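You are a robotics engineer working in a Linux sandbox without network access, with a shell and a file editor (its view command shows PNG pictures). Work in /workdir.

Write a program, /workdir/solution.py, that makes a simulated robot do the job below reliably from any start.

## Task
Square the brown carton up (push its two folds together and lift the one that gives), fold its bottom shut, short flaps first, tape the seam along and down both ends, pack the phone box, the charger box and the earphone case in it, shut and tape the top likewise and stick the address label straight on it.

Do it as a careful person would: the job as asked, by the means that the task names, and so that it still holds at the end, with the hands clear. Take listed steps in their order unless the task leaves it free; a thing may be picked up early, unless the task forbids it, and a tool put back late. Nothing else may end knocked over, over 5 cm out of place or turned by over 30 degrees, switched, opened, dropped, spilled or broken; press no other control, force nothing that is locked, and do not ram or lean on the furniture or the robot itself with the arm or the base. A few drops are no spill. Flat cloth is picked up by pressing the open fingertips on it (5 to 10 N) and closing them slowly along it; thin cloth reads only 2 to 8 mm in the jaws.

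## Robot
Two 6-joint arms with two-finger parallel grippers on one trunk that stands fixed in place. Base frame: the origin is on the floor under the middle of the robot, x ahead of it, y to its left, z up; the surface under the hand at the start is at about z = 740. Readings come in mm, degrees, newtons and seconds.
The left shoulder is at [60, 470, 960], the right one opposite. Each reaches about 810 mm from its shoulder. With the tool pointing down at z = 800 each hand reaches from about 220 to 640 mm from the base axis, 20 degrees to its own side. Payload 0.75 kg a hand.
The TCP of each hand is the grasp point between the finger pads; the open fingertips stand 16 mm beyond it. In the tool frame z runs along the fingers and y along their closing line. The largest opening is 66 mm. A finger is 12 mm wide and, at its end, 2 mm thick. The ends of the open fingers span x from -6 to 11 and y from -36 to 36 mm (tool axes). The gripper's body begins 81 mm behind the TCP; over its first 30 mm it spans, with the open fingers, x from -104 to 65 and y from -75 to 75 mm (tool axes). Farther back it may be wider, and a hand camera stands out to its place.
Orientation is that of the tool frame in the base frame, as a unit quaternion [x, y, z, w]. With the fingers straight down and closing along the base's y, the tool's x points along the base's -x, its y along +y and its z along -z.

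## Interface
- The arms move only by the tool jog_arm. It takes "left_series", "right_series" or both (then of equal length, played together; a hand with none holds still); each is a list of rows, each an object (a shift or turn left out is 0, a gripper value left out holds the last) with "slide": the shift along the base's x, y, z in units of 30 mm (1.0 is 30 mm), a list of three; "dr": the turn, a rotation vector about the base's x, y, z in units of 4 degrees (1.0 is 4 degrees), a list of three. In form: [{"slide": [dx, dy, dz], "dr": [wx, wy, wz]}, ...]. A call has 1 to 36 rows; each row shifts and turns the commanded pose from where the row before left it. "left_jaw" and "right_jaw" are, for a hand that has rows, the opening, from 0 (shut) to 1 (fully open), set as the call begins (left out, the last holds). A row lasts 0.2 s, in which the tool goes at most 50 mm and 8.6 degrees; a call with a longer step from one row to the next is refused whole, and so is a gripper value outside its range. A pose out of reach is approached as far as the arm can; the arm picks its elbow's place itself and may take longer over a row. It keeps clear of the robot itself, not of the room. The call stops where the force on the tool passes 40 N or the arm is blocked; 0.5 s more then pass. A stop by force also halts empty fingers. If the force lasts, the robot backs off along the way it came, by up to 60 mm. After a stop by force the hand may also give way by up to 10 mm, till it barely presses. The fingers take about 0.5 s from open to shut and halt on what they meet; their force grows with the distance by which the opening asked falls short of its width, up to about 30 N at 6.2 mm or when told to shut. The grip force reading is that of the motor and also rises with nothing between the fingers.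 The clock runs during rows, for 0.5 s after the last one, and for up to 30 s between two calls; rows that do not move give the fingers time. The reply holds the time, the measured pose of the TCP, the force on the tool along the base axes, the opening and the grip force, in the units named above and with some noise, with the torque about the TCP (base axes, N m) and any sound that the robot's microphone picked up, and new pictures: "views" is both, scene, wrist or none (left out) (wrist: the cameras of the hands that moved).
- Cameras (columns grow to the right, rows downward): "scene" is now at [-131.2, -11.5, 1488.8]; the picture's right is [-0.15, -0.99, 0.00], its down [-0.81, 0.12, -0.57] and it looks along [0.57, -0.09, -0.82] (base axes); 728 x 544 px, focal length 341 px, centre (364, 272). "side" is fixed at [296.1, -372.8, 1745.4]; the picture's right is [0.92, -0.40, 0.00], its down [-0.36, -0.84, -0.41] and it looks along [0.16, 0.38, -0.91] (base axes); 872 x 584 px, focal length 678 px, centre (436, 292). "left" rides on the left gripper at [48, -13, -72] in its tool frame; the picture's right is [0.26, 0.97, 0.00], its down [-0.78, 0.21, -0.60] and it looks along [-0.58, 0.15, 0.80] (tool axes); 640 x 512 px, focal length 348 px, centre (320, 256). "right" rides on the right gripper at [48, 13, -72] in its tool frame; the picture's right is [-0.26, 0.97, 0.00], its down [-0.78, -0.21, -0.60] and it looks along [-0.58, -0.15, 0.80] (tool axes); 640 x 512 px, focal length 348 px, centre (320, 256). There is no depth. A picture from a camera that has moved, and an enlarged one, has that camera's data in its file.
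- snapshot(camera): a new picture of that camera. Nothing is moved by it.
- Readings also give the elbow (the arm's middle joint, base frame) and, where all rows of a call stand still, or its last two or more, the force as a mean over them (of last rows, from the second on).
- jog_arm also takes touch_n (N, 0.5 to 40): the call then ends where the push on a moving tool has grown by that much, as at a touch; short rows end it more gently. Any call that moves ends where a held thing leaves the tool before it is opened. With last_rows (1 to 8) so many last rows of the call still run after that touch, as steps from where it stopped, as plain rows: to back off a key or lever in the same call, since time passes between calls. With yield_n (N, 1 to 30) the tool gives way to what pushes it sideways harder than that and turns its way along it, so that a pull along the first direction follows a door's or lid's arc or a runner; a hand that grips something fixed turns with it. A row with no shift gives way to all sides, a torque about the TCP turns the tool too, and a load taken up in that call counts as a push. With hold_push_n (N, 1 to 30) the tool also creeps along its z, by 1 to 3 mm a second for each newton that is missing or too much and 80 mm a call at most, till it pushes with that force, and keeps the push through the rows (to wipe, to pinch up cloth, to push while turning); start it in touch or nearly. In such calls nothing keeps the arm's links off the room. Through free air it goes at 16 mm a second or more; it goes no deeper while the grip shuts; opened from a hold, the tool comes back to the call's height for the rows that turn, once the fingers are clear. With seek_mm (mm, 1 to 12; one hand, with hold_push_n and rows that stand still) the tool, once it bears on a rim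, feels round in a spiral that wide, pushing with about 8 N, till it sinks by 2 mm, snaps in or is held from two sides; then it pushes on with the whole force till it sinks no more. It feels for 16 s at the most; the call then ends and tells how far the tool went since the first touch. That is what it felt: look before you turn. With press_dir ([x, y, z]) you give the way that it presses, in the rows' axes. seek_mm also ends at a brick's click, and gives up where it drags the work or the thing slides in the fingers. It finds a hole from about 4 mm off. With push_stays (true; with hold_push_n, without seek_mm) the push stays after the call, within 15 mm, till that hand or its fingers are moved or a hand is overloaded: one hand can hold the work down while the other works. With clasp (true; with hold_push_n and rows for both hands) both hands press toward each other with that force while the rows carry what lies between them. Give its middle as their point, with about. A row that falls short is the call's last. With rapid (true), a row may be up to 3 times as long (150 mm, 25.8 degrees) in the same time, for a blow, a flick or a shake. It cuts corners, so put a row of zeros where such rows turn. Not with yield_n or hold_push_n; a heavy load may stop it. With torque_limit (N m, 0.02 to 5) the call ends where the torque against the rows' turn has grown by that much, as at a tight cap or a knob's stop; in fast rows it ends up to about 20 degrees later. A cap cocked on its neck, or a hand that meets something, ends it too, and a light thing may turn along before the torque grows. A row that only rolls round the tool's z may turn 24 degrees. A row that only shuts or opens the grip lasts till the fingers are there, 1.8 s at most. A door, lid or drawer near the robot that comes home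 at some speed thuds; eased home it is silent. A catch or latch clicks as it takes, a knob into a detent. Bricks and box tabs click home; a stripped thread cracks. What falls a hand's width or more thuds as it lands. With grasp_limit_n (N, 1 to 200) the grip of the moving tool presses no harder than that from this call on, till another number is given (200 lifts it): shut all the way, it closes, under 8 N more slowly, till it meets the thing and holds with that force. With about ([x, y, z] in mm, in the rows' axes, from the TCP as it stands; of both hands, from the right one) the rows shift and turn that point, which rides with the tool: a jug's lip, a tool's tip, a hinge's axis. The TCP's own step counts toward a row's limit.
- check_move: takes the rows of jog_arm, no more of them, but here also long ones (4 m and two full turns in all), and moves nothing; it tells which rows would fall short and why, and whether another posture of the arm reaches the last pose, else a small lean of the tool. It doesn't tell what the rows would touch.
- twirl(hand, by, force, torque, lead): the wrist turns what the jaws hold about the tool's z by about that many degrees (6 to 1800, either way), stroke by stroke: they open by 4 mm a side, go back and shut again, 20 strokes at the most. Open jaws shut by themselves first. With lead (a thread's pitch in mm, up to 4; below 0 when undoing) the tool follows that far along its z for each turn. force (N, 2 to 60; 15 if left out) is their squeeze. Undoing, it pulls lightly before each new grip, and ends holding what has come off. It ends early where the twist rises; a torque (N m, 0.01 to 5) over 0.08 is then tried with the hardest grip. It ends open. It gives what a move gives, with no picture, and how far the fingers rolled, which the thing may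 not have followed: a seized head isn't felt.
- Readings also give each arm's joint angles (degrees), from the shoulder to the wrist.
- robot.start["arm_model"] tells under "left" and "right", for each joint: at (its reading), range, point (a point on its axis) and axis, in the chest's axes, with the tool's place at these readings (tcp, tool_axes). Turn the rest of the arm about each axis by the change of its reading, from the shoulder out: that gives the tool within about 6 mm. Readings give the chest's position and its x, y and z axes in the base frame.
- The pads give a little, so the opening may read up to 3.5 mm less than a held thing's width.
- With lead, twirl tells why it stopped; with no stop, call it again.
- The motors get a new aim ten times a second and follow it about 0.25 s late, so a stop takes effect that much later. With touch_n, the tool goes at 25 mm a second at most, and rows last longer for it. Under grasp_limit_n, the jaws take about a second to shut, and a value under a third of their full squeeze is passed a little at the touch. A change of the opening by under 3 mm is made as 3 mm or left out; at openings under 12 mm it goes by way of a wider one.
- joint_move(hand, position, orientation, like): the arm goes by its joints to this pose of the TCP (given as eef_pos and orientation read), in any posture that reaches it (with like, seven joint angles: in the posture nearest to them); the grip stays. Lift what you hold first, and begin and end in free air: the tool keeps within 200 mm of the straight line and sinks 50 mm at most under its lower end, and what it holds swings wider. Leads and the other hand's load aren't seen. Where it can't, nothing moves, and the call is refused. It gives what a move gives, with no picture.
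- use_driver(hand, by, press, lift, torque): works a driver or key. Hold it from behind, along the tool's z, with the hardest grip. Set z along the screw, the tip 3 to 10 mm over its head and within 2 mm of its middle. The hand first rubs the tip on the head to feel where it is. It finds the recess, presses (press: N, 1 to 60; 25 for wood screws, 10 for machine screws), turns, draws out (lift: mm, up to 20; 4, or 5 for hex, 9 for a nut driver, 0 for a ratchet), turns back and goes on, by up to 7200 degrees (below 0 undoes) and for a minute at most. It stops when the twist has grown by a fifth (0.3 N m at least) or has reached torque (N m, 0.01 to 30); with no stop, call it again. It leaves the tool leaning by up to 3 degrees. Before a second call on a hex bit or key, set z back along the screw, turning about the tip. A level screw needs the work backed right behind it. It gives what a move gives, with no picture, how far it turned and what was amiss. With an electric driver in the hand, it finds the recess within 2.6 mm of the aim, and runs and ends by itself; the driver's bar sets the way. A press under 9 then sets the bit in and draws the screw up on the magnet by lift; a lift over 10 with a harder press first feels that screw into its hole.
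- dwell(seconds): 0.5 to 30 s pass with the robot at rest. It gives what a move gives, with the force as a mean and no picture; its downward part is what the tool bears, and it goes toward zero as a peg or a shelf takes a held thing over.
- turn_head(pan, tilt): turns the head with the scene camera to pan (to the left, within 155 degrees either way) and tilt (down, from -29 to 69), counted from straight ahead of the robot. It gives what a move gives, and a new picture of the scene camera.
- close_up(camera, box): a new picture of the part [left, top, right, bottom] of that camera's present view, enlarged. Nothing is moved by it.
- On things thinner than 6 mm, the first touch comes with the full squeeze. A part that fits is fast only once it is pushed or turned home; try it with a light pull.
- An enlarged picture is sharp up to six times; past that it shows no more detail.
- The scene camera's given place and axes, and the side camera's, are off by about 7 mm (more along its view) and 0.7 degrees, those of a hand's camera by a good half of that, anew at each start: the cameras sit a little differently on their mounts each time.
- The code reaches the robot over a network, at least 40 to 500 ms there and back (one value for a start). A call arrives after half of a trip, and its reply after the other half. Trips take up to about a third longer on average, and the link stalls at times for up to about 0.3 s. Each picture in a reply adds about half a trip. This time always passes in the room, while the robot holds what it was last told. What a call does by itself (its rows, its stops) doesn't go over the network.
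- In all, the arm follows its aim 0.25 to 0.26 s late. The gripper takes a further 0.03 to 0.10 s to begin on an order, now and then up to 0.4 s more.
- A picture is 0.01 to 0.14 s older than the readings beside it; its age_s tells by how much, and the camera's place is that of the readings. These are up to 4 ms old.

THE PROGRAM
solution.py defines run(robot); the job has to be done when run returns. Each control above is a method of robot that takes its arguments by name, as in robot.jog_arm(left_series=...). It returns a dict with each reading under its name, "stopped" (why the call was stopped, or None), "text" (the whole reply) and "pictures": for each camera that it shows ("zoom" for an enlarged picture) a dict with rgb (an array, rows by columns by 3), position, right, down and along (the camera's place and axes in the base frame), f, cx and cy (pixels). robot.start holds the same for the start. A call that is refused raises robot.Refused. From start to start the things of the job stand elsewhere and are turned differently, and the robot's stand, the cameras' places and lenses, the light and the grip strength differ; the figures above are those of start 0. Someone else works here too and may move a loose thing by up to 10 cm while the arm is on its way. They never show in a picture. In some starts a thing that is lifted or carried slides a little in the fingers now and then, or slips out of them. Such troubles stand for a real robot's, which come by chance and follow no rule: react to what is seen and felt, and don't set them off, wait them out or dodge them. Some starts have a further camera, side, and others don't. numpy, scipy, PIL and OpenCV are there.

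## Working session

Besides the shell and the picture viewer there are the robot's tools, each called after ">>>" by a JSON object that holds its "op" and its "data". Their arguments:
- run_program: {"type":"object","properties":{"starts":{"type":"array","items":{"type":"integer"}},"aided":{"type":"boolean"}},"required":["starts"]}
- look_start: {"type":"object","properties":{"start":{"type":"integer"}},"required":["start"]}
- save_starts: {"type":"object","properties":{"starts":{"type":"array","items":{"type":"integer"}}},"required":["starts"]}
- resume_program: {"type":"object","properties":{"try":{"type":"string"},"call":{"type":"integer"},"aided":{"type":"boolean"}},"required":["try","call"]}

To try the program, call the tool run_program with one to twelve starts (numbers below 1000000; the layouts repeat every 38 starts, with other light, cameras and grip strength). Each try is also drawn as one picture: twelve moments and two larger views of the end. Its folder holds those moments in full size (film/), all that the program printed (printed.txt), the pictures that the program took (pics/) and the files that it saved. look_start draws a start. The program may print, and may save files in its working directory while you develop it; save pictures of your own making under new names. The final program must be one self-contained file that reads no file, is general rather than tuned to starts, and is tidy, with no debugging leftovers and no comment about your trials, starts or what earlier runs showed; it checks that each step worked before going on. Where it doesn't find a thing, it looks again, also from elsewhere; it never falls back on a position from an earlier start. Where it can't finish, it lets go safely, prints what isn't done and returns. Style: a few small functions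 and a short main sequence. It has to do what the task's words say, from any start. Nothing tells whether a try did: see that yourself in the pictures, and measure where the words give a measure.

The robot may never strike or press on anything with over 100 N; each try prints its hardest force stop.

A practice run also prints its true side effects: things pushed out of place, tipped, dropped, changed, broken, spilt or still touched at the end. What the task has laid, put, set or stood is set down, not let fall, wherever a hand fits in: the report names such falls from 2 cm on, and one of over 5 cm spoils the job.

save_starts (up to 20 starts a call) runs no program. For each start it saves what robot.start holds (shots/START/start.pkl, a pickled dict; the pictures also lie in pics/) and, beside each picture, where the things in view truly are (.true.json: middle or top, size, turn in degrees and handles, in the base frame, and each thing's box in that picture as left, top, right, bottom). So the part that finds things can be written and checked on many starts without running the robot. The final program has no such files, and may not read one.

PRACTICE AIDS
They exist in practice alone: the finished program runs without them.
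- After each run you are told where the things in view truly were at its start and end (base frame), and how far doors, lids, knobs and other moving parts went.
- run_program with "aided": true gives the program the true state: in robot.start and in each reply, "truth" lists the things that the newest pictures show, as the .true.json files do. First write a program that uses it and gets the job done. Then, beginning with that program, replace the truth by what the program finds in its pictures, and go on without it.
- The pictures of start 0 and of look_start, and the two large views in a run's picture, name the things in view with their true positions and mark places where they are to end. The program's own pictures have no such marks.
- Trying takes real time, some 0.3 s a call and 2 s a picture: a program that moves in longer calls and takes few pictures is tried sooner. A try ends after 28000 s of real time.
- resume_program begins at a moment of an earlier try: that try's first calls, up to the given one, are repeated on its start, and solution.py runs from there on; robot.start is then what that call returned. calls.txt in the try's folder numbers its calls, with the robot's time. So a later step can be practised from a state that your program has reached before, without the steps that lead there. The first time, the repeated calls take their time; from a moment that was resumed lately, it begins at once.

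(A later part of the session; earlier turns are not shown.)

```bash
cd /workdir; cat src/core.py
```

```text
"""Squares a flat carton up, tapes its bottom, packs it, tapes its top and labels it."""
import math
from collections import namedtuple

import cv2
import numpy as np
from scipy.optimize import least_squares
from scipy.spatial.transform import Rotation

X, Y, Z = np.eye(3)
ZERO = np.zeros(3)
TABLE = 740.0


class Trouble(Exception):
    """A step did not work out."""


# ---------------------------------------------------------------- geometry

# A place, an orientation, and the force that the hand is to exert there.
Pose = namedtuple('Pose', 'p R force', defaults=(ZERO,))
# A block on the table: the middle of its base, the way of its length, and its length, width and height.
Thing = namedtuple('Thing', 'centre along size')


def vec(*values):
    return np.array(values, float)


def norm(v):
    return float(np.linalg.norm(v))


def unit(v):
    return np.asarray(v, float) / norm(v)


def sin(degrees):
    return math.sin(math.radians(degrees))


def cos(degrees):
    return math.cos(math.radians(degrees))


def wrap(degrees, period=360):
    return (degrees + period / 2) % period - period / 2


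def level(yaw):
    """The horizontal direction with this yaw."""
    return vec(cos(yaw), sin(yaw), 0)


def yaw_of(v):
    return math.degrees(math.atan2(v[1], v[0]))


def at_height(p, z):
    return vec(p[0], p[1], z)


def turn(axis, degrees):
    return Rotation.from_rotvec(unit(axis) * math.radians(degrees)).as_matrix()


def turn_between(a, b):
    """Rotation vector in degrees that takes orientation a to b."""
    return np.degrees(Rotation.from_matrix(b @ a.T).as_rotvec())


def frame(z, x=None, y=None):
    """The orientation with this z axis whose x or y axis is nearest to the one given."""
    z = unit(z)
    x = unit(np.cross(np.cross(z, x) if y is None else y, z))
    return np.c_[x, np.cross(z, x), z]


def blend(a, b, s):
    R = Rotation.from_rotvec(np.radians(turn_between(a.R, b.R)) * s).as_matrix() @ a.R
    return Pose(a.p + s * (b.p - a.p), R, a.force + s * (b.force - a.force))


def shifted(pose, shift, force=ZERO):
    return Pose(pose.p + shift, pose.R, force)


def distances(points, thing):
    """How far points are from a thing."""
    local = (points - thing.centre) @ np.c_[thing.along, np.cross(Z, thing.along), Z]
    beyond = np.c_[np.abs(local[:, :2]) - np.divide(thing.size[:2], 2), local[:, 2] - thing.size[2]]
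    return np.linalg.norm(np.maximum(beyond, 0), axis=1) + np.minimum(beyond.max(1), 0)


# ---------------------------------------------------------------- arms

SHOULDER = vec(60, -470, 960)       # of the right arm; the left one is its mirror image
UPPER_ARM, FOREARM, HAND, ELBOW_SET = 305.9, 300.0, 200.0, 11.31
JOINT_LOW = vec(-173, -102, 28, -173, 5, -173)      # the wrist is never taken through its stretched posture
JOINT_HIGH = vec(173, 68, 176, 173, 124, 173)
STIFFNESS = vec(1.5, 3.8, 3.4, 0.9, 1.8, 0.17) * 1000       # N mm per degree
FRICTION = vec(0.1, 0.62, 0.45, 0.2, 0.26, 0.2)             # degrees by which a moving joint trails
SAG = 7.6                                                   # N of its own weight that the arm does not make up for
FINGERTIPS = Pose(vec(0, 0, 16), np.eye(3))
# Balls that make up a hand without its fingers: x, y, z in the tool frame, and radius.
HAND_BALLS = np.array([(0, -60, -96, 16), (0, 60, -96, 16), (0, -25, -100, 22), (0, 25, -100, 22), (46, 0, -78, 22),
                       (-55, 0, -102, 22), (-102, 0, -112, 26), (0, 0, -145, 36), (0, 0, -200, 34)], float)


class Arm:
    """Kinematics of one arm, and the aims that make its soft joints follow a path and press as asked.

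    Poses are those of the working frame: the fingertips, or the part of a held thing that does the work.
    """

    def __init__(self, name):
        self.name = name
        self.side = 1 if name == 'left' else -1
        self.mirror = np.diag([1.0, -self.side, 1.0])
        self.work = FINGERTIPS
        self.load = 0.0
        self.force = ZERO
        self.way = np.zeros(6)
        self.leads = np.array([-FRICTION, FRICTION])
        self.joints = self.goal = self.aim = self.width = None

    def tcp(self, q):
        upper, fore = 90 - q[1] - ELBOW_SET, 90 - q[1] - q[2]
        wrist = (level(q[0]) * (UPPER_ARM * cos(upper) + FOREARM * cos(fore))
                 + Z * (UPPER_ARM * sin(upper) + FOREARM * sin(fore)))
        T = (Rotation.from_euler('ZY', [q[0], -fore], degrees=True)
             * Rotation.from_euler('XYX', q[3:], degrees=True)).as_matrix()
        R = np.c_[-T[:, 2], T[:, 1], T[:, 0]]
        return Pose(self.mirror @ (SHOULDER + wrist + HAND * R[:, 2]), self.mirror @ R @ self.mirror)

    def pose_at(self, q):
        p, R, _ = self.tcp(q)
        return Pose(p + R @ self.work.p, R @ self.work.R)

    @property
    def pose(self):
        """Where the working frame is."""
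        return self.pose_at(self.joints)

    @property
    def target(self):
        """Where the working frame was last sent."""
        return self.pose_at(self.goal)._replace(force=self.force)

    def posture(self, pose):
        """The joint angles that put the working frame at this pose; None if there are none."""
        R = pose.R @ self.work.R.T
        wrist = self.mirror @ (pose.p - R @ self.work.p - HAND * R[:, 2]) - SHOULDER
        span, out = norm(wrist), norm(wrist[:2])
        if not 60 < span < UPPER_ARM + FOREARM:
            return None
        upper = math.atan2(wrist[2], out) + math.acos((UPPER_ARM ** 2 + span ** 2 - FOREARM ** 2) / (2 * UPPER_ARM * span))
        fore = math.degrees(math.atan2(wrist[2] - UPPER_ARM * math.sin(upper), out - UPPER_ARM * math.cos(upper)))
        q1, q2 = yaw_of(wrist), 90 - math.degrees(upper) - ELBOW_SET
        R = self.mirror @ R @ self.mirror
        T = Rotation.from_euler('ZY', [q1, -fore], degrees=True).as_matrix().T @ np.c_[R[:, 2], R[:, 1], -R[:, 0]]
        q = vec(q1, q2, 90 - fore - q2, yaw_of((-T[2, 0], T[1, 0])), math.degrees(math.acos(np.clip(T[0, 0], -1, 1))),
                yaw_of((T[0, 2], T[0, 1])))
        return q if np.all(q > JOINT_LOW) and np.all(q < JOINT_HIGH) else None

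    def solve(self, pose, near=None):
        q = self.posture(pose)
        if q is None or near is not None and np.abs(q - near).max() > 50:
            raise Trouble(f'the {self.name} hand cannot reach {np.round(pose.p)}')
        return q

    def reaches(self, pose):
        """Whether the arm gets there with its elbow still well bent."""
        q = self.posture(pose)
        return q is not None and q[2] > 48

    def homeward(self, point):
        """The horizontal direction from a point to the shoulder."""
        return unit(at_height(self.mirror @ SHOULDER - point, 0))

    def raised(self, pose, height):
        """A pose this far above another, tipped toward the shoulder if it can't be reached otherwise."""
        axis = np.cross(Z, self.homeward(pose.p))
        poses = [Pose(pose.p + height * Z, turn(axis, lean) @ pose.R) for lean in range(0, 45, 4)]
        return next(filter(self.reaches, poses), poses[0])

    def clearance(self, pose, things, opening):
        """The least room between the hand, at this pose and with its fingers that far apart, and things."""
        fingers = [(0, side * (opening / 2 + 0.1 * back), 16 - back, 3 + 0.17 * back) for side in (-1, 1) for back in (2, 25, 55)]
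        balls = np.vstack([HAND_BALLS, fingers])
        R = pose.R @ self.work.R.T
        points = pose.p + (balls[:, :3] - self.work.p) @ R.T
        return min([(distances(points, thing) - balls[:, 3]).min() for thing in things], default=math.inf)

    def levers(self, q, point):
        """Shift in mm, per radian of each joint, of a point fixed in the tool frame."""
        places = [self.tcp(q + 0.01 * step) for step in np.vstack([np.zeros(6), np.eye(6)])]
        places = np.array([p + R @ point for p, R, _ in places])
        return (places[1:] - places[0]) / math.radians(0.01)

    def lead_to(self, q, force):
        """The aim for the next row: ahead of q by what friction, weight and the wanted force take up."""
        step = q - self.goal
        self.way = np.clip(self.way + step / 0.08, -1, 1)
        self.goal, self.force = q, force
        torque = self.levers(q, vec(0, 0, -0.7 * HAND))[:, 2] * SAG
        if self.load or force.any():
            torque += self.levers(q, self.work.p) @ force + self.levers(q, self.work.p / 2)[:, 2] * self.load
        return self.tcp(q + (self.leads * [1 - self.way, 1 + self.way]).sum(0) / 2 + torque / STIFFNESS)

    def learn(self):
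        """Takes from what the joints are off by, in free air, how far ahead their aims have to be."""
        error = self.goal - self.joints
        self.leads = self.leads + error * np.array([self.way < -0.5, self.way > 0.5])
        self.leads = np.clip(self.leads, -3 * FRICTION - 0.5, 3 * FRICTION + 0.5)
        self.way = np.where(np.abs(error) > 0.1, np.sign(error), self.way)

    def lag(self):
        """How far the working frame is short of where it was sent."""
        return self.target.p - self.pose.p


def row_count(a, b, mm, degrees):
    return max(1, math.ceil(max(norm(b.p - a.p) / mm, norm(turn_between(a.R, b.R)) / degrees,
                                norm(b.force - a.force) / 3) - 1e-6))


class Rig:
    """The robot, with moves along poses for one arm or both."""

    def __init__(self, robot):
        self.robot = robot
        self.left, self.right = self.arms = Arm('left'), Arm('right')
        self.heard = []
        self.obstacles = []
        self.read(robot.start)
        for arm in self.arms:
            self.restart(arm)
            arm.aim = Pose(arm.aim.p + 8 * Z, frame(-Z, y=Y))

    def read(self, reply):
        for arm in self.arms:
            if arm.name + '_width' in reply:
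                arm.joints = np.delete(vec(*reply[arm.name + '_joint angles']), 2)
                arm.width = reply[arm.name + '_width']
        for line in reply['text'].split('\n'):
            if line.startswith('heard:'):
                self.heard += line[6:].replace(',', ' ').split()
        return reply

    def call(self, control, **arguments):
        try:
            return self.read(getattr(self.robot, control)(**arguments))
        except self.robot.Refused as refusal:
            raise Trouble(f'{control} was refused: {refusal}')

    @staticmethod
    def restart(arm):
        """After a stop the controller goes on from where the arm is."""
        arm.goal, arm.aim, arm.force = arm.joints, arm.tcp(arm.joints), ZERO
        arm.way = np.zeros(6)

    def move(self, paths, speed=25, jaws=None, rest=0, **options):
        """Takes the arms along their paths, {arm: pose or poses}, in step; speed is in mm a row."""
        paths = {arm: [path] if isinstance(path, Pose) else list(path) for arm, path in paths.items()}
        here = {arm: arm.target for arm in paths}
        tracks = {arm: [(arm.goal, arm.force)] for arm in paths}
        for i in range(max(map(len, paths.values()))):
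            there = {arm: path[min(i, len(path) - 1)] for arm, path in paths.items()}
            rows = max(row_count(here[arm], there[arm], speed, min(6, 2 + speed / 5)) for arm in paths)
            for arm, track in tracks.items():
                for row in range(1, rows + 1):
                    pose = blend(here[arm], there[arm], row / rows)
                    track.append((arm.solve(pose, near=track[-1][0]), pose.force))
            here = there
        self.play({arm: track[1:] + track[-1:] * rest for arm, track in tracks.items()}, jaws, **options)

    def route(self, arm, pose, opening):
        """Joint angles, a row apart, on the lowest way to a pose that keeps the hand off the obstacles."""
        def room(q):
            return arm.clearance(arm.pose_at(q), self.obstacles, opening)

        end = arm.solve(pose)
        routes = []
        for height in (0, 40, 80, 130, 190):
            try:
                stops = [arm.goal] + [arm.solve(arm.raised(arm.pose_at(q), height)) for q in (arm.goal, end) if height] + [end]
            except Trouble:
                break
            route = [a + (b - a) * s for a, b in zip(stops, stops[1:])
                     for s in np.linspace(0, 1, 2 + int(np.abs((b - a) / vec(4, 4, 4, 7, 7, 8)).max()))[1:]]
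            routes.append((min(map(room, route)), route))
            if routes[-1][0] > min(25, room(arm.goal) - 2, room(end) - 2):
                break
        return max(routes, key=lambda route: route[0])[1]

    def swing(self, poses, jaws=None):
        """Takes the arms through free air to their poses, {arm: pose}."""
        routes = {arm: self.route(arm, pose, max(arm.width, (jaws or {}).get(arm, 0))) for arm, pose in poses.items()}
        rows = max(map(len, routes.values()))
        self.play({arm: [(route[min(row, len(route) - 1)], ZERO) for row in range(rows)] for arm, route in routes.items()}, jaws)

    def play(self, tracks, jaws=None, **options):
        """Sends rows that lead the arms through their tracks of (joint angles, force)."""
        series = {arm: [] for arm in tracks}
        for steps in zip(*tracks.values()):
            aims = {arm: arm.lead_to(*step) for arm, step in zip(tracks, steps)}
            parts = max(row_count(arm.aim, aim, 48, 8.3) for arm, aim in aims.items())
            for arm, aim in aims.items():
                series[arm] += parts * [{'slide': list((aim.p - arm.aim.p) / 30 / parts),
                                         'dr': list(turn_between(arm.aim.R, aim.R) / 4 / parts)}]
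                arm.aim = aim
        options.update({arm.name + '_jaw': float(np.clip(mm / 66, 0, 1)) for arm, mm in (jaws or {}).items()})
        for first in range(0, max(map(len, series.values())), 36):
            reply = self.call('jog_arm', **{arm.name + '_series': rows[first:first + 36]
                                            for arm, rows in series.items()}, **options)
            if reply['stopped'] or 'out of reach' in reply['text']:
                for arm in self.arms if reply['stopped'] else tracks:
                    self.restart(arm)
                raise Trouble(reply['stopped'] or 'an arm was in its own way or the other one\'s')

    def settle(self, *arms, within=1.5):
        """Corrects what the arms, in free air, are off by."""
        for _ in range(3):
            off = [arm for arm in arms if norm(arm.lag()) > within]
            if not off:
                break
            for arm in off:
                arm.learn()
            self.play({arm: [(arm.goal, arm.force)] for arm in off})

    def reach(self, paths, **options):
        self.move(paths, **options)
        self.settle(*paths)

    def feel(self, ways, most=30):
        """Edges the arms on the way they came, {arm: direction}, until each is held up; tells whether all were."""
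        trails = {arm: [arm.pose.p @ way] for arm, way in ways.items()}
        for _ in range(int(most / 3)):
            self.move({arm: shifted(arm.target, 3 * ways[arm], arm.force) for arm in trails})
            for arm, trail in list(trails.items()):
                trail.append(arm.pose.p @ ways[arm])
                if len(trail) > 2 and trail[-1] - trail[-3] < 2.2:
                    del trails[arm]
            if not trails:
                return True
        return False

    def grip(self, arm, opening, **options):
        """Sets the opening in mm and gives the fingers time."""
        self.play({arm: [(arm.goal, arm.force)] * 4}, {arm: opening}, **options)

    def retire(self, *arms):
        """Takes the hands up and aside, out of the head's view of the table."""
        self.swing({arm: Pose(vec(280, 520 * arm.side, 1060), frame(-Z, x=-X)) for arm in arms or self.arms})

    def wait(self, seconds):
        parts = math.ceil(seconds / 30)
        for _ in range(parts):
            self.call('dwell', seconds=seconds / parts)


def leaning(toward, lean, x=None, y=None):
    """Fingers down, with the hand tipped toward this horizontal direction."""
    return frame(-Z * cos(lean) - toward * sin(lean), x=x, y=y)
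```

```bash
cd /workdir; cat src/square.py src/goods.py
```

```text
# ---------------------------------------------------------------- squaring up

LONG, SHORT, WALL, FLAP, CARD = 220.0, 150.0, 96.0, 76.0, 3.3      # inner sizes of the carton, and its thickness
SEAM = level(137)                                                  # how the seam runs while the carton is worked on


def work_spot(scene, span=655):
    """Where the carton stands, this far from the left shoulder, while its flaps are folded."""
    x = max(372, scene.edge + 85)
    return vec(x, -SHOULDER[1] - math.sqrt(span ** 2 - (x - SHOULDER[0]) ** 2), TABLE)


def packing_spot(scene):
    return work_spot(scene, 638)


def flat_goal(scene):
    """Where the flat carton is squared up: on the table, and with room for a hand between it and the tape gun."""
    return vec(max(375, scene.edge + 70), max(-190, (scene.gun.p + scene.gun.R @ GUN_HANDLE)[1] + 340), TABLE)


def ramp(x, *points):
    """Piecewise linear in x, through points given as x, y, x, y, ..."""
    return float(np.interp(x, points[::2], points[1::2]))


def in_step(moments):
    """A list of {arm: pose} as {arm: list of poses}."""
    return {arm: [moment[arm] for moment in moments] for arm in moments[0]}


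def drag_points(rig, stops):
    """For each hand, its poses on a point of the flat carton that it reaches at all stops; None if there is none."""
    options = {arm: [] for arm in rig.arms}
    for arm in rig.arms:
        for length in np.linspace(-160, 160, 9):
            for width in np.linspace(-100, 100, 5):
                points = [centre + along * length + np.cross(along, Z) * width + 12 * Z for centre, along in stops]
                home = arm.homeward(points[0])
                poses = [Pose(p, leaning(home, 35 if arm is rig.left else 22, x=home)) for p in points]
                if all(pose.p[0] > 290 and arm.reaches(pose) for pose in poses):
                    options[arm].append(poses)

    def merit(pair):
        left, right = (np.array([pose.p for pose in poses]) for poses in pair)
        off_middle = norm(at_height((left[0] + right[0]) / 2 - stops[0][0], 0))
        return min(norm(left[0] - right[0]), 300) - off_middle if np.all((left - right)[:, 1] > 170) else -math.inf

    best = max(((a, b) for a in options[rig.left] for b in options[rig.right]), key=merit, default=None)
    return dict(zip(rig.arms, best)) if best and merit(best) > 0 else None


def drag_flat(rig, centre, along, goal):
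    """Slides the flat carton, under both hands' fingertips, toward lying across the table at goal."""
    swing = wrap(90 - yaw_of(along))
    for part in (1, 0.7, 0.5, 0.3, 0.15):
        paths = drag_points(rig, [(centre + (goal - centre) * s, turn(Z, swing * s) @ along) for s in np.linspace(0, part, 6)])
        if paths:
            break
    else:
        raise Trouble('the flat carton is out of reach')
    rig.swing({arm: shifted(path[0], 110 * Z) for arm, path in paths.items()}, jaws={rig.left: 0, rig.right: 0})
    rig.move({arm: shifted(path[0], 12 * Z) for arm, path in paths.items()})
    rig.move({arm: shifted(path[0], ZERO, -5 * Z) for arm, path in paths.items()}, speed=8)
    rig.move({arm: [shifted(b, ZERO, 1.6 * (b.p - a.p) / max(norm(b.p - a.p), 4) - 5 * Z) for a, b in zip(path, path[1:])]
              for arm, path in paths.items()}, speed=12)
    rig.move({arm: [path[-1], shifted(path[-1], 110 * Z)] for arm, path in paths.items()})


def at_folds(rig, corner, along, angle=0.0, tilt=0.0, force=0.0, out=0.0, up=0.0):
    """Both hands at the folds of the tube that is open by angle and stands on its lower corner, tilted."""
    left = corner + LONG * (along * cos(tilt) + Z * sin(tilt))
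    right = corner + SHORT * (Z * sin(angle - tilt) - along * cos(angle - tilt))
    push = force * unit(left - right)
    lean_left, lean_right = ramp(left[2] - TABLE, 5, 29, 45, 48), ramp(angle, 7, 28, 40, 40)
    return {rig.left: Pose(left + along * out + Z * up, leaning(along, lean_left, x=np.cross(Z, along)), -push * min(1, tilt / 4)),
            rig.right: Pose(right - along * (out + 5) + Z * (up + 3), leaning(-along, lean_right, x=-along), push)}


def squeeze_open(rig, centre, along, hover=0.5):
    """Pushes the folds together, lifting the right one, until the tube is bent well past square."""
    left, right = rig.arms
    corner = centre - along * (LONG - SHORT) / 2
    rig.move(at_folds(rig, corner, along, out=13, up=75), jaws={left: 0, right: 30})
    rig.reach(at_folds(rig, corner, along, out=13, up=40))
    rig.move(at_folds(rig, corner, along, out=13, up=9), speed=15)
    rig.feel({left: -Z, right: -Z})
    start = Pose(right.pose.p + hover * Z, right.target.R)
    rig.move({right: [start, shifted(start, along * ((left.pose.p - start.p) @ along - LONG - SHORT + 8))]}, speed=6)
    rig.move({right: Pose(right.pose.p, start.R, 10 * along)}, speed=4)
    errors = {arm: arm.pose.p - pose.p for arm, pose in at_folds(rig, corner, along).items()}
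    closed = norm(left.pose.p - right.pose.p)

    def hands(*state, **offsets):
        return {arm: shifted(pose, errors[arm], pose.force) for arm, pose in at_folds(rig, corner, along, *state, **offsets).items()}

    for angle, force in ((3, 13), (7, 14), (7, 26), (15, 15)):
        rig.move({right: hands(angle, 0, force)[right]}, speed=5)
    rig.move(in_step([hands(a, ramp(a, 15, 0, 125, 35), ramp(a, 30, 11, 60, 5)) for a in (22, 30, 50, 70, 90, 110, 128)]), speed=8)
    rig.wait(30)
    rig.move(in_step([hands(120, 22, 2), hands(108, 11), hands(92, 4), hands(85, 2, out=5)]), speed=8)
    rig.move(hands(90, out=40, up=40), speed=12)


def stand_on_top_flaps(rig, base, along, spot):
    """Takes the lying tube, whose lower wall has its middle at base, by its upper bottom flap and stands it bottom up."""
    hand, away = rig.right, np.cross(along, Z)
    pinch = base - away * (WALL / 2 + FLAP - 34) + Z * (SHORT + 1.5 * CARD)
    height = WALL + 2 * FLAP - 34

    def pitched(degrees):
        return frame(away * cos(degrees) - Z * sin(degrees), x=-along)

    R = pitched(28)
    before = Pose(pinch - 75 * R[:, 2], R)
    rig.move({rig.left: shifted(rig.left.target, vec(0, 60, 150)), hand: shifted(hand.target, vec(0, -20, 170))})
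    rig.swing({hand: shifted(before, 60 * Z)}, jaws={hand: 66})
    rig.reach({hand: before})
    rig.move({hand: Pose(pinch - 8 * Z, R)}, speed=15)
    rig.move({hand: Pose(pinch + 8 * Z, R)}, jaws={hand: 0}, speed=4, rest=2)
    hanging = at_height(spot + 20 * X, TABLE + height + 30)
    rig.move({hand: [Pose(pinch + (hanging - pinch) * s + Z * 50 * sin(180 * s), pitched(28 + 62 * s))
                     for s in np.linspace(0.1, 1, 10)]}, speed=15)
    start, swing = hanging - away * SHORT / 2, wrap(yaw_of(-SEAM) - yaw_of(along))
    path = [Pose(start + (at_height(spot, start[2]) - start) * s + turn(Z, swing * s) @ away * (SHORT + CARD) / 2,
                 turn(Z, swing * s) @ pitched(90)) for s in np.linspace(0.1, 1, 10)]
    rig.reach({hand: path})
    rig.move({hand: shifted(path[-1], -32 * Z, -Z)}, speed=6)
    rig.grip(hand, 40)
    rig.move({hand: shifted(path[-1], 60 * Z)}, speed=15)

# ---------------------------------------------------------------- goods

FLOOR, OVER_FLAPS = TABLE + 7, TABLE + 220
# Where each good goes in the carton: how far along the seam, how far beyond it, and at what height it comes to rest.
STOWAGE = {'phone box': (-26, 34, FLOOR), 'charger box': (-18, -37, FLOOR), 'earphone case': (-5, 30, FLOOR + 34)}
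# A hand with its fingers either side of a good, tipped by lean toward the good's length.
Grip = namedtuple('Grip', 'arm good lean')


def outline(thing, margin=0.0):
    (x, y), (c, s) = thing.centre[:2], thing.along[:2]
    length, width = thing.size[0] / 2 + margin, thing.size[1] / 2 + margin
    return np.float32([(x + c * length * i - s * width * j, y + s * length * i + c * width * j)
                       for i, j in ((1, 1), (-1, 1), (-1, -1), (1, -1))])


def overlap(thing, others, margin=0.0):
    """The area that a thing, grown by margin, shares with others."""
    own = outline(thing, margin)
    return sum(cv2.intersectConvexConvex(own, outline(other))[0] for other in others)


def aspects(good):
    """A good as it lies for a hand that comes from either end, or from either side if the jaws span its length."""
    length, width, height = good.size
    views = [good, Thing(good.centre, np.cross(Z, good.along), (width, length, height))][:1 + (length < 60)]
    return [view._replace(along=view.along * way) for view in views for way in (1, -1)]


def pose_for(grip):
    good, lean = grip.good, grip.lean
    return Pose(at_height(good.centre, TABLE + max(6 + lean / 8, good.size[2] - 18)), leaning(good.along, lean, x=good.along))


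def usable(grip, others):
    poses = [shifted(pose_for(grip), Z * up) for up in (0, 50)]
    return all(grip.arm.reaches(pose) and grip.arm.clearance(pose, others, min(66, grip.good.size[1] + 16)) > 3 for pose in poses)


def grips_on(rig, good, others, leans=(20, 28, 10, 38, 45)):
    """The ways to grip a good where it lies, the handiest first."""
    options = [Grip(arm, view, lean) for lean in leans for view in aspects(good) for arm in rig.arms
               if view.along @ arm.homeward(view.centre) > -0.4]
    return (grip for grip in options if usable(grip, others))


def packing_grip(rig, good, others, leans=(28, 20, 38)):
    return next(grips_on(rig, good, others, leans), None)


def take(rig, grip):
    """Picks a good up; tells whether it is in the hand."""
    arm, pose, width = grip.arm, pose_for(grip), grip.good.size[1]
    rig.swing({arm: arm.raised(pose, 130)}, jaws={arm: width + 16})
    rig.reach({arm: shifted(pose, Z * 70)}); rig.call('snapshot',camera=arm.name)
    rig.reach({arm: shifted(pose, Z * 30)}); rig.call('snapshot',camera=arm.name)
    rig.move({arm: pose}, speed=10); rig.show('at good', arm)
    rig.grip(arm, 0, grasp_limit_n=18)
    rig.move({arm: shifted(pose, 50 * Z)}, speed=15); rig.show('lifted', arm)
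    return abs(arm.width - width) < 7


def put_down(rig, grip):
    arm, pose = grip.arm, pose_for(grip)
    rig.move({arm: arm.raised(arm.target, 60)})
    rig.swing({arm: arm.raised(pose, 110)})
    rig.reach({arm: shifted(pose, 30 * Z)})
    rig.move({arm: shifted(pose, -2 * Z)}, speed=8); rig.show('put', arm)
    rig.grip(arm, grip.good.size[1] + 14, grasp_limit_n=200)
    rig.move({arm: [shifted(pose, 50 * Z), arm.raised(pose, 120)]})


def stow(rig, grip, box, name):
    """Lowers the held good into the carton, with the hand slanted so that it fits between the flaps."""
    arm, source, width = grip.arm, pose_for(grip), grip.good.size[1]
    t, (along, aside, floor) = box.along, STOWAGE[name]

    def pose(part, height):
        slant = -0.43 * aside * part
        p = at_height(box.top, height + source.p[2] - TABLE + width / 2 * abs(sin(slant)))
        return Pose(p + t * ramp(part, 0.3, -15, 1, along) + np.cross(t, Z) * aside * part, turn(t, slant) @ leaning(t, 28, x=t))

    inside = [pose(0.3, box.top[2] + 20), pose(0.5, box.top[2] - 16), pose(1, max(floor + 10, FLOOR + 46)), pose(1, floor - 2)]
    above = arm.raised(inside[0], OVER_FLAPS - inside[0].p[2])
    rig.move({arm: arm.raised(source, OVER_FLAPS - source.p[2])})
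    rig.swing({arm: above})
    rig.reach({arm: inside[0]}, speed=15); psee(rig,'0',name,box,arm)
    rig.move({arm: inside[1:]}, speed=8); psee(rig,'in',name,box,arm)
    rig.grip(arm, width + 8, grasp_limit_n=200)
    rig.move({arm: inside[-2::-1] + [above]}, speed=12); psee(rig,'out',name,box,arm)


def around(scene, name):
    """What lies about on the table besides this good and the carton."""
    return [good for other, good in scene.goods.items() if other != name] + scene.feeder


def free_places(scene, name, in_use):
    """Where on the table a good could lie, the nearest places first."""
    good, others = scene.goods[name], around(scene, name)
    spots = [vec(x, y, TABLE) for x in np.arange(scene.edge + 35, 585, 10) for y in np.arange(-260, scene.mat, 10)]
    for spot in sorted(spots, key=lambda spot: norm(spot - good.centre)):
        for along in (good.along, X, Y, level(45), level(135)):
            place = Thing(spot, along, good.size)
            corners = outline(place)
            if (corners[:, 0].min() > scene.edge + 8 and corners[:, 1].max() < scene.mat + 12
                    and not overlap(place, in_use, 8) and not overlap(place, others, 16)):
                yield place


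def plan_shift(rig, scene, name, in_use, box):
    """Grips for moving a good to a free place from which it can be packed into box; None if there is no way."""
    others = around(scene, name)
    sources = list(grips_on(rig, scene.goods[name], others + [scene.carton]))
    for place in free_places(scene, name, in_use + [scene.carton]) if sources else ():
        if packing_grip(rig, place, others + [box], leans=(28, 20)):
            for source in sources:
                for view in aspects(place):
                    if view.size == source.good.size and usable(source._replace(good=view), others + [scene.carton]):
                        return source, source._replace(good=view)
    return None


def with_spread_flaps(centre, along):
    return Thing(at_height(centre, TABLE), along, (LONG + 10, SHORT + 80, WALL + FLAP + 4))


def zones_in_use(scene):
    """Where the carton and the hands will be before the goods are packed."""
    flat, goal = scene.carton, flat_goal(scene)
    sweep = [Thing(flat.centre + (goal - flat.centre) * s, turn(Z, wrap(90 - yaw_of(flat.along)) * s) @ flat.along, flat.size)
             for s in np.linspace(0.2, 1, 5)]
    return sweep + [Thing(goal, Y, (400, 260)), Thing(goal + 215 * Y, Y, (90, 50)),
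                    Thing(work_spot(scene) + 15 * SEAM, SEAM, (290, 190))]


def plan_clearing(rig, scene):
    """The next shift of a good that is in the carton's way or couldn't be packed from where it lies; None if none is."""
    in_use, box = zones_in_use(scene), with_spread_flaps(packing_spot(scene), SEAM)
    for name, good in scene.goods.items():
        if overlap(good, in_use) > 20 or not packing_grip(rig, good, around(scene, name) + [box]):
            plan = plan_shift(rig, scene, name, in_use, box)
            if plan:
                return name, *plan
    return None
```

```bash
cd /workdir; cat src/flaps.py src/tape.py src/flip.py
```

```text
# ---------------------------------------------------------------- flaps

# A standing carton: the middle of its upper rim, at the height of the long flaps' hinges, and the way of its seam.
Box = namedtuple('Box', 'top along')
SPREAD = -30    # how the long flaps stand while the carton is packed


def hinge_of(box, outward):
    """The middle of the hinge of the flap on this side."""
    if abs(outward @ box.along) > 0.7:
        return box.top + outward * (LONG + CARD) / 2 - 4 * Z
    return box.top + outward * (SHORT + CARD) / 2


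def pinching(box, outward, angle, radius, shift, R):
    """A hand round a flap that is folded in by angle; it is shifted along the hinge, and lies as R at the upright flap."""
    tilt = turn(np.cross(outward, Z), angle)
    return Pose(hinge_of(box, outward) + shift + tilt @ Z * radius, tilt @ R)


def on_flap(box, outward, angle, radius, R, gap=0.0, moment=0.0):
    """Fingertips on the outside of a flap that is folded in by angle, bearing on it with this moment."""
    normal = Z * sin(angle) + outward * cos(angle)
    clear = CARD / 2 + 6 * abs(R[:, 0] @ normal) + gap
    return Pose(hinge_of(box, outward) + (Z * cos(angle) - outward * sin(angle)) * radius + normal * clear, R, -normal * moment / radius)


def flap_grip(rig, box, side, angle, radius=44):
    """A hand round the flap on one side (degrees from the seam), as {arm: pose}."""
    arm, way, shift, lean = (rig.left, 0, 72, 38) if side % 180 else (rig.right, 90, -33, 25)
    toward = turn(Z, way) @ box.along
    return {arm: pinching(box, turn(Z, side) @ box.along, angle, radius, toward * shift, leaning(toward, lean, x=toward))}


def bend_flap(rig, box, goal, side, start, end):
    """Pinches a flap, draws the carton to its goal and bends the flap in.

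    A fresh crease is so stiff that a push would only skew or shift the carton.
    """
    (arm, above), = flap_grip(rig, box, side, start, 115).items()
    rig.swing({arm: above}, jaws={arm: 60})
    rig.reach(flap_grip(rig, box, side, start), speed=15)
    rig.grip(arm, 0)
    rig.move(in_step([flap_grip(rig, goal, side, angle) for angle in np.linspace(start, end, 5)]), speed=12, rest=3); flaps(rig,'bent',END)


def release_flap(rig, box, side, angle):
    (arm, sprung), = flap_grip(rig, box, side, angle).items()
    rig.move({arm: sprung}, speed=15)
    rig.grip(arm, 30)
    rig.move(in_step([flap_grip(rig, box, side, angle, 100), flap_grip(rig, box, side, 15, 125)])); flaps(rig,'free',END)


def break_crease(rig, box, goal, side):
    bend = 50 if side % 180 else 58
    bend_flap(rig, box, goal, side, 0, bend)
    release_flap(rig, goal, side, bend / 2)


def on_short_flap(box, arm, angle, radius, **bearing):
    outward = box.along * arm.side
    return on_flap(box, outward, angle, radius, leaning(outward, ramp(angle, 60, 19 + 5 * arm.side, 135, 14), x=box.along), **bearing)


def fold_short_flaps(rig, box, depths):
    """Folds both short flaps in at once, and creases them past level, to these angles, so that they stay down."""
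    def hands(angle, radius, **bearing):
        return {arm: on_short_flap(box, arm, min(angle, depth), radius, **bearing) for arm, depth in zip(rig.arms, depths)}

    rig.swing({arm: arm.raised(pose, 45) for arm, pose in hands(0, 55, gap=15).items()}, jaws={rig.left: 66, rig.right: 66})
    rig.reach(hands(0, 55, gap=15))
    rig.move(in_step([hands(angle, 55, moment=3.2 * (angle - 15)) for angle in (15, 40, 65, 90)]), speed=12, rest=2)
    rig.move(in_step([hands(65, 55), hands(40, 55, gap=6)]), speed=15)
    rig.reach(hands(40, 32, gap=6), jaws={rig.left: 0, rig.right: 0}, rest=2)
    rig.move(in_step([hands(angle, 32, moment=3.2 * (angle - 40)) for angle in (65, 90, 115, max(depths))]), speed=12); flaps(rig,'deep',END)
    rig.wait(25)
    rig.move(in_step([hands(110, 32), hands(70, 32), hands(45, 32, gap=30)]), speed=15); flaps(rig,'free',END)


def on_long_flap(box, arm, angle, rest=None, gap=0.0):
    """Shut fingers on the long flap of this hand, pushing against the spring of a crease that rests at rest."""
    outward = np.cross(box.along, Z) * arm.side
    toward = unit(outward + box.along * arm.side)
    moment = 0.0 if rest is None else min(5 * (angle - rest + 5), 350)
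    return on_flap(box, outward, angle, 52, leaning(toward, 55, x=toward), gap, moment)


def fold_long_flaps(rig, box, arms, rest):
    """Folds in the long flaps of these hands, and leaves the hands pressing on them."""
    def hands(angle, **bearing):
        return {arm: on_long_flap(box, arm, angle, **bearing) for arm in arms}

    rig.swing(hands(rest - 25, gap=35), jaws={arm: 0 for arm in arms})
    rig.reach(hands(rest - 15, gap=10)); flaps(rig,'ready',END)
    for a in np.arange(90,rest+5,-25)[::-1]:
        rig.move(in_step([hands(x,rest=rest) for x in (a-12,a)]), speed=12); flaps(rig,a,END)


def shut_packed(rig, box):
    """Folds the long flaps one by one: the goods leave the right short flap too high for them unless it is held down."""
    left, right = rig.arms

    def holding(angle, gap=0.0):
        return {right: shifted(on_short_flap(box, right, angle, 45, gap=gap), np.cross(Z, box.along) * 30)}

    rig.reach(holding(70, gap=15))
    rig.move(holding(100), speed=10); flaps(rig,'held',END)
    bend_flap(rig, box, box, 270, SPREAD, 55)
    release_flap(rig, box, 270, 25)
    fold_long_flaps(rig, box, [left], 25)
    rig.move({left: left.target._replace(force=-11 * Z)})
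    rig.move(holding(70, gap=90)); flaps(rig,'let go',END)
    fold_long_flaps(rig, box, [right], SPREAD)


def across_seam(box, height=0.0, force=0.0):
    """The left hand's open fingers on both long flaps."""
    return Pose(box.top + box.along * 75 + Z * (height + 6), leaning(box.along, 45, x=box.along), -force * Z)


def hold_shut(rig, box):
    """Lets the left hand take both long flaps over, which frees the right one."""
    left, right = rig.arms
    rig.wait(20)
    rig.move({left: [on_long_flap(box, left, angle, gap=gap) for angle, gap in ((70, 0), (50, 5), (60, 50))]}, speed=15); flaps(rig,'left off',END)
    rig.swing({left: across_seam(box, 80)}, jaws={left: 66})
    rig.reach({left: across_seam(box, 60)})
    rig.move({left: [across_seam(box, 0, 4), across_seam(box, 0, 15)]}, speed=10); flaps(rig,'across',END)
    rig.move({right: [on_long_flap(box, right, 90), on_long_flap(box, right, 70, gap=70)]}); flaps(rig,'right off',END)


def between(box, goal, part):
    return Box(box.top + (goal.top - box.top) * part, turn(Z, wrap(yaw_of(goal.along) - yaw_of(box.along)) * part) @ box.along)


def spread_long_flaps(rig, box, goal):
    """Draws the open carton to its goal and bends both long flaps out, to make room for a hand."""
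    left, right = rig.arms

    def pose(arm, where, angle=0, radius=44):
        toward = where.along * arm.side
        return pinching(where, np.cross(toward, Z), angle, radius, toward * 25, leaning(toward, 25, x=where.along))

    rig.swing({right: pose(right, box, 0, 115)}, jaws={right: 60})
    rig.reach({right: pose(right, box)}, speed=15)
    rig.grip(right, 0)
    rig.reach({right: [pose(right, between(box, goal, part)) for part in np.linspace(0.1, 1, 10)]}, speed=12); flaps(rig,'drawn',END)
    rig.swing({left: pose(left, goal, 0, 115)}, jaws={left: 60})
    rig.reach({left: pose(left, goal)}, speed=15)
    rig.grip(left, 0); flaps(rig,'both',END)
    rig.move({arm: [pose(arm, goal, angle) for angle in np.linspace(-10, -62, 5)] for arm in rig.arms}, speed=12, rest=10); flaps(rig,'bent',END)
    rig.move({arm: pose(arm, goal, -30) for arm in rig.arms}, speed=15)
    rig.move({arm: pose(arm, goal, -30) for arm in rig.arms}, jaws={left: 30, right: 30}, rest=3)
    rig.move({arm: [pose(arm, goal, -30, 100), pose(arm, goal, -15, 135)] for arm in rig.arms}); flaps(rig,'free',END)
# ---------------------------------------------------------------- taping

# The gun's frame: the origin in the roller, x from the handle to the roller, y to the blade's side.
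GUN_HANDLE = vec(-235.3, 33.6, 0)
GUN_WEIGHT, ROLLER, LEG, PRESS = 5.0, 12.0, 52.0, 6.0
END_WALL = LONG / 2 + CARD + ROLLER


def gun_grip(arm, gun):
    """The fingertips round the handle of the lying gun, rolled as far as it takes to keep the wrist off its limits."""
    for roll in (0, 4, 8, 12):
        R = turn(gun.R[:, 0], roll) @ frame(gun.R[:, 0] * sin(35) - Z * cos(35), y=-gun.R[:, 1])
        grip = Pose(gun.p + gun.R @ (GUN_HANDLE + 35 * X) - 3 * Z + R @ FINGERTIPS.p, R)
        postures = [arm.posture(shifted(grip, up * Z)) for up in (0, 70)]
        if all(q is not None and abs(q[3]) < 145 and q[4] > 13 for q in postures):
            break
    return grip


def take_gun(rig, gun):
    hand, grip = rig.right, gun_grip(rig.right, gun)
    rig.swing({hand: shifted(grip, 40 * Z - 110 * grip.R[:, 2])}, jaws={hand: 66})
    rig.reach({hand: shifted(grip, -70 * grip.R[:, 2])})
    rig.reach({hand: grip}, speed=15)
    rig.grip(hand, 0)
    tcp = hand.tcp(hand.joints)
    hand.work, hand.load = Pose(tcp.R.T @ (gun.p - tcp.p), tcp.R.T @ gun.R), GUN_WEIGHT
    rig.move({hand: shifted(hand.target, 70 * Z)}, speed=10)
    return grip


def return_gun(rig, gun, grip):
    hand = rig.right
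    rig.swing({hand: shifted(gun, 230 * Z)})
    hand.work = FINGERTIPS
    rig.reach({hand: shifted(grip, 45 * Z)})
    rig.move({hand: grip}, speed=8)
    hand.load = 0.0
    rig.move({hand: grip}, rest=2); rig.show('gun down',hand)
    rig.grip(hand, 66)
    rig.move({hand: [shifted(grip, -70 * grip.R[:, 2]), shifted(grip, 80 * Z - 110 * grip.R[:, 2])]})


def beside_seam(box, height=0.0, force=0.0):
    """The left hand's shut fingers on the far long flap, clear of the gun."""
    far = np.cross(box.along, Z)
    toward = unit(far + 0.7 * box.along)
    return Pose(box.top + far * 52 + box.along * 20 + Z * (height + 6), leaning(toward, 45, x=toward), -force * Z)


class Stroke:
    """The roller's run over a carton: up one end wall, along the seam and down the other."""

    def __init__(self, rig, box):
        self.rig, self.box = rig, box
        self.axes = np.c_[box.along, np.cross(Z, box.along), Z]
        self.origin = box.top + Z * CARD / 2
        self.aside = 0.0

    def pose(self, along, up, tilt, ahead=0.0, down=0.0):
        """The roller this far along the seam and above the shut flaps, the handle tilted forward, pressing."""
        R = self.axes @ frame(Y, x=-Z * cos(tilt) - X * sin(tilt))
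        return Pose(self.origin + self.axes @ vec(along, self.aside, up), R, self.axes @ vec(ahead, 0, -down))

    def place(self):
        """Where the roller is: along the seam, across it and above the flaps."""
        return (self.rig.right.pose.p - self.origin) @ self.axes

    def go(self, *stops):
        self.rig.move({self.rig.right: [self.pose(*stop) for stop in stops]}, speed=10); gsee(self.rig,np.round(stops[-1]),self.box,END)

    def roll(self, along):
        """Rolls on along the top; the roller runs where it points, so it is steered back to the seam."""
        self.aside = float(np.clip(self.aside - 0.7 * self.place()[1], -18, 18))
        self.go((along, ROLLER, ramp(along, -95, -12, -50, 5, 20, 15, 100, 42), 1, PRESS))

    def climb(self):
        """Lays the first leg and brings the roller over the edge onto the seam."""
        self.rig.reach({self.rig.right: self.pose(-END_WALL - 15, -LEG, -48)})
        self.go((-END_WALL, -LEG, -48), (-END_WALL, -LEG, -48, PRESS))
        self.origin = self.origin + self.box.along * (self.place()[0] + END_WALL)
        self.go((-END_WALL, -8, -45, PRESS))
        self.go((-END_WALL, 6, -42, 3), (-END_WALL + 4, 19, -35, 2), (-98, 19, -20, 1))
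        self.go((-95, ROLLER, -12, 1, PRESS))
        for along in (-70, -45, -20, 5):
            self.roll(along)

    def finish(self):
        """Rolls on till the roller drops over the far edge, lays the second leg and cuts the tape."""
        for along in (30, 55, 80):
            self.roll(along)
        self.origin = self.origin + Z * (self.place()[2] - ROLLER)
        for along in range(95, 170, 6):
            self.roll(along)
            if self.place()[2] < ROLLER - 7:
                break
        wall, self.aside = self.place()[0] + 2, 0.0
        self.go((wall + 3, -5, 50, 1, 1), (wall + 3, -20, 58))
        self.rig.settle(self.rig.right, within=3); gsee(self.rig,'settled',self.box,END)
        self.go((wall, -22, 58, -3, 1))
        self.go((wall, -24, 58, -PRESS, 2))
        wall = self.place()[0]
        self.go((wall, -40, 58, -PRESS, 2))
        self.go((wall, -LEG - 12, 58, -PRESS, 2))
        self.rig.heard.clear()
        for tilt in range(48, 20, -4):
            self.go((wall, -LEG - 12, tilt, -PRESS))
            if 'snap' in self.rig.heard:
                break
        self.go((wall + 10, -LEG - 12, tilt), (wall + 30, -LEG, tilt), (wall + 35, 70, 30))


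def tape_seam(rig, box, gun):
    """Tapes the seam that the left hand holds shut, and lays the gun back."""
    left, right = rig.arms
    stroke = Stroke(rig, box)
    grip = take_gun(rig, gun); calib_gun(rig)
    rig.move({right: shifted(right.target, 150 * Z)}); calib_gun(rig)
    rig.swing({right: stroke.pose(-190, 30, -30)}); calib_gun(rig)
    for st in ((-150,40,-48),(-150,40,-10)):
        rig.reach({right: stroke.pose(*st)}); calib_gun(rig); rig.call('snapshot',camera='left'); rig.call('snapshot',camera='scene'); rig.zoom(box.top-box.along*150+100*Z,200)
    rig.reach({right: [stroke.pose(-165, 30, -48), stroke.pose(-165, -LEG, -48)]}); calib_gun(rig)
    stroke.climb()
    rig.move({left: [across_seam(box), across_seam(box, 40)]})
    rig.swing({left: beside_seam(box, 40)}, jaws={left: 0})
    rig.move({left: [beside_seam(box, 0, 3), beside_seam(box, 0, 14)]}, speed=12)
    stroke.finish()
    rig.move({left: [beside_seam(box), beside_seam(box, 80)]})
    rig.retire(left)
    return_gun(rig, gun, grip)
# ---------------------------------------------------------------- turning over

FORK = 44.0     # the opening with which a hand takes an upright edge of the carton


def turn_over(rig, box):
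    """Takes the carton by two opposite upright edges, rolls it over their diagonal and sets it down at spot."""
    far = np.cross(box.along, Z)
    corner, bisector = box.along * (LONG / 2 + CARD) + far * (SHORT / 2 + CARD), unit(box.along + far)
    start, end = box.top - 58 * Z, at_height(box.top, TABLE + 60)

    def hands(centre, part, force=0.0, out=0.0):
        R = turn(corner, -180 * part)
        pitch = ramp(part, 0, 28, 1, -35)
        return {arm: Pose(centre + R @ (corner - bisector * (FORK / 2 - out)) * arm.side,
                          R @ frame(-unit(corner) * arm.side * cos(pitch) - Z * sin(pitch), x=Z), -R @ unit(corner) * arm.side * force)
                for arm in rig.arms}

    high = [at_height(start + (end - start) * part, TABLE + 225) for part in np.linspace(0, 1, 13)]
    roll = in_step([hands(centre, part, 7) for centre, part in zip(high, np.linspace(0, 1, 13))])
    rig.swing(hands(start + 40 * Z, 0, out=60), jaws={arm: FORK for arm in rig.arms})
    rig.reach(hands(start, 0, out=15)); rig.show('near')
    rig.move(in_step([hands(start, 0), hands(start, 0, 7)]), speed=6, rest=2); fsee(rig,'clasp')
    rig.move(hands(high[0], 0, 7), speed=12); fsee(rig,'up')
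    for k in range(4):
        rig.move(in_step([hands(centre, part, 7) for centre, part in list(zip(high, np.linspace(0, 1, 13)))[1+3*k:4+3*k]]), speed=12); fsee(rig,k)
    rig.move(hands(end + 20 * Z, 1, 7), speed=12); fsee(rig,'low')
    rig.move(hands(end - 4 * Z, 1, 7), speed=6); fsee(rig,'down')
    rig.move(in_step([hands(end, 1), hands(end + 5 * Z, 1, out=45), hands(end + 120 * Z, 1, out=70)]), speed=12); fsee(rig,'free')
```

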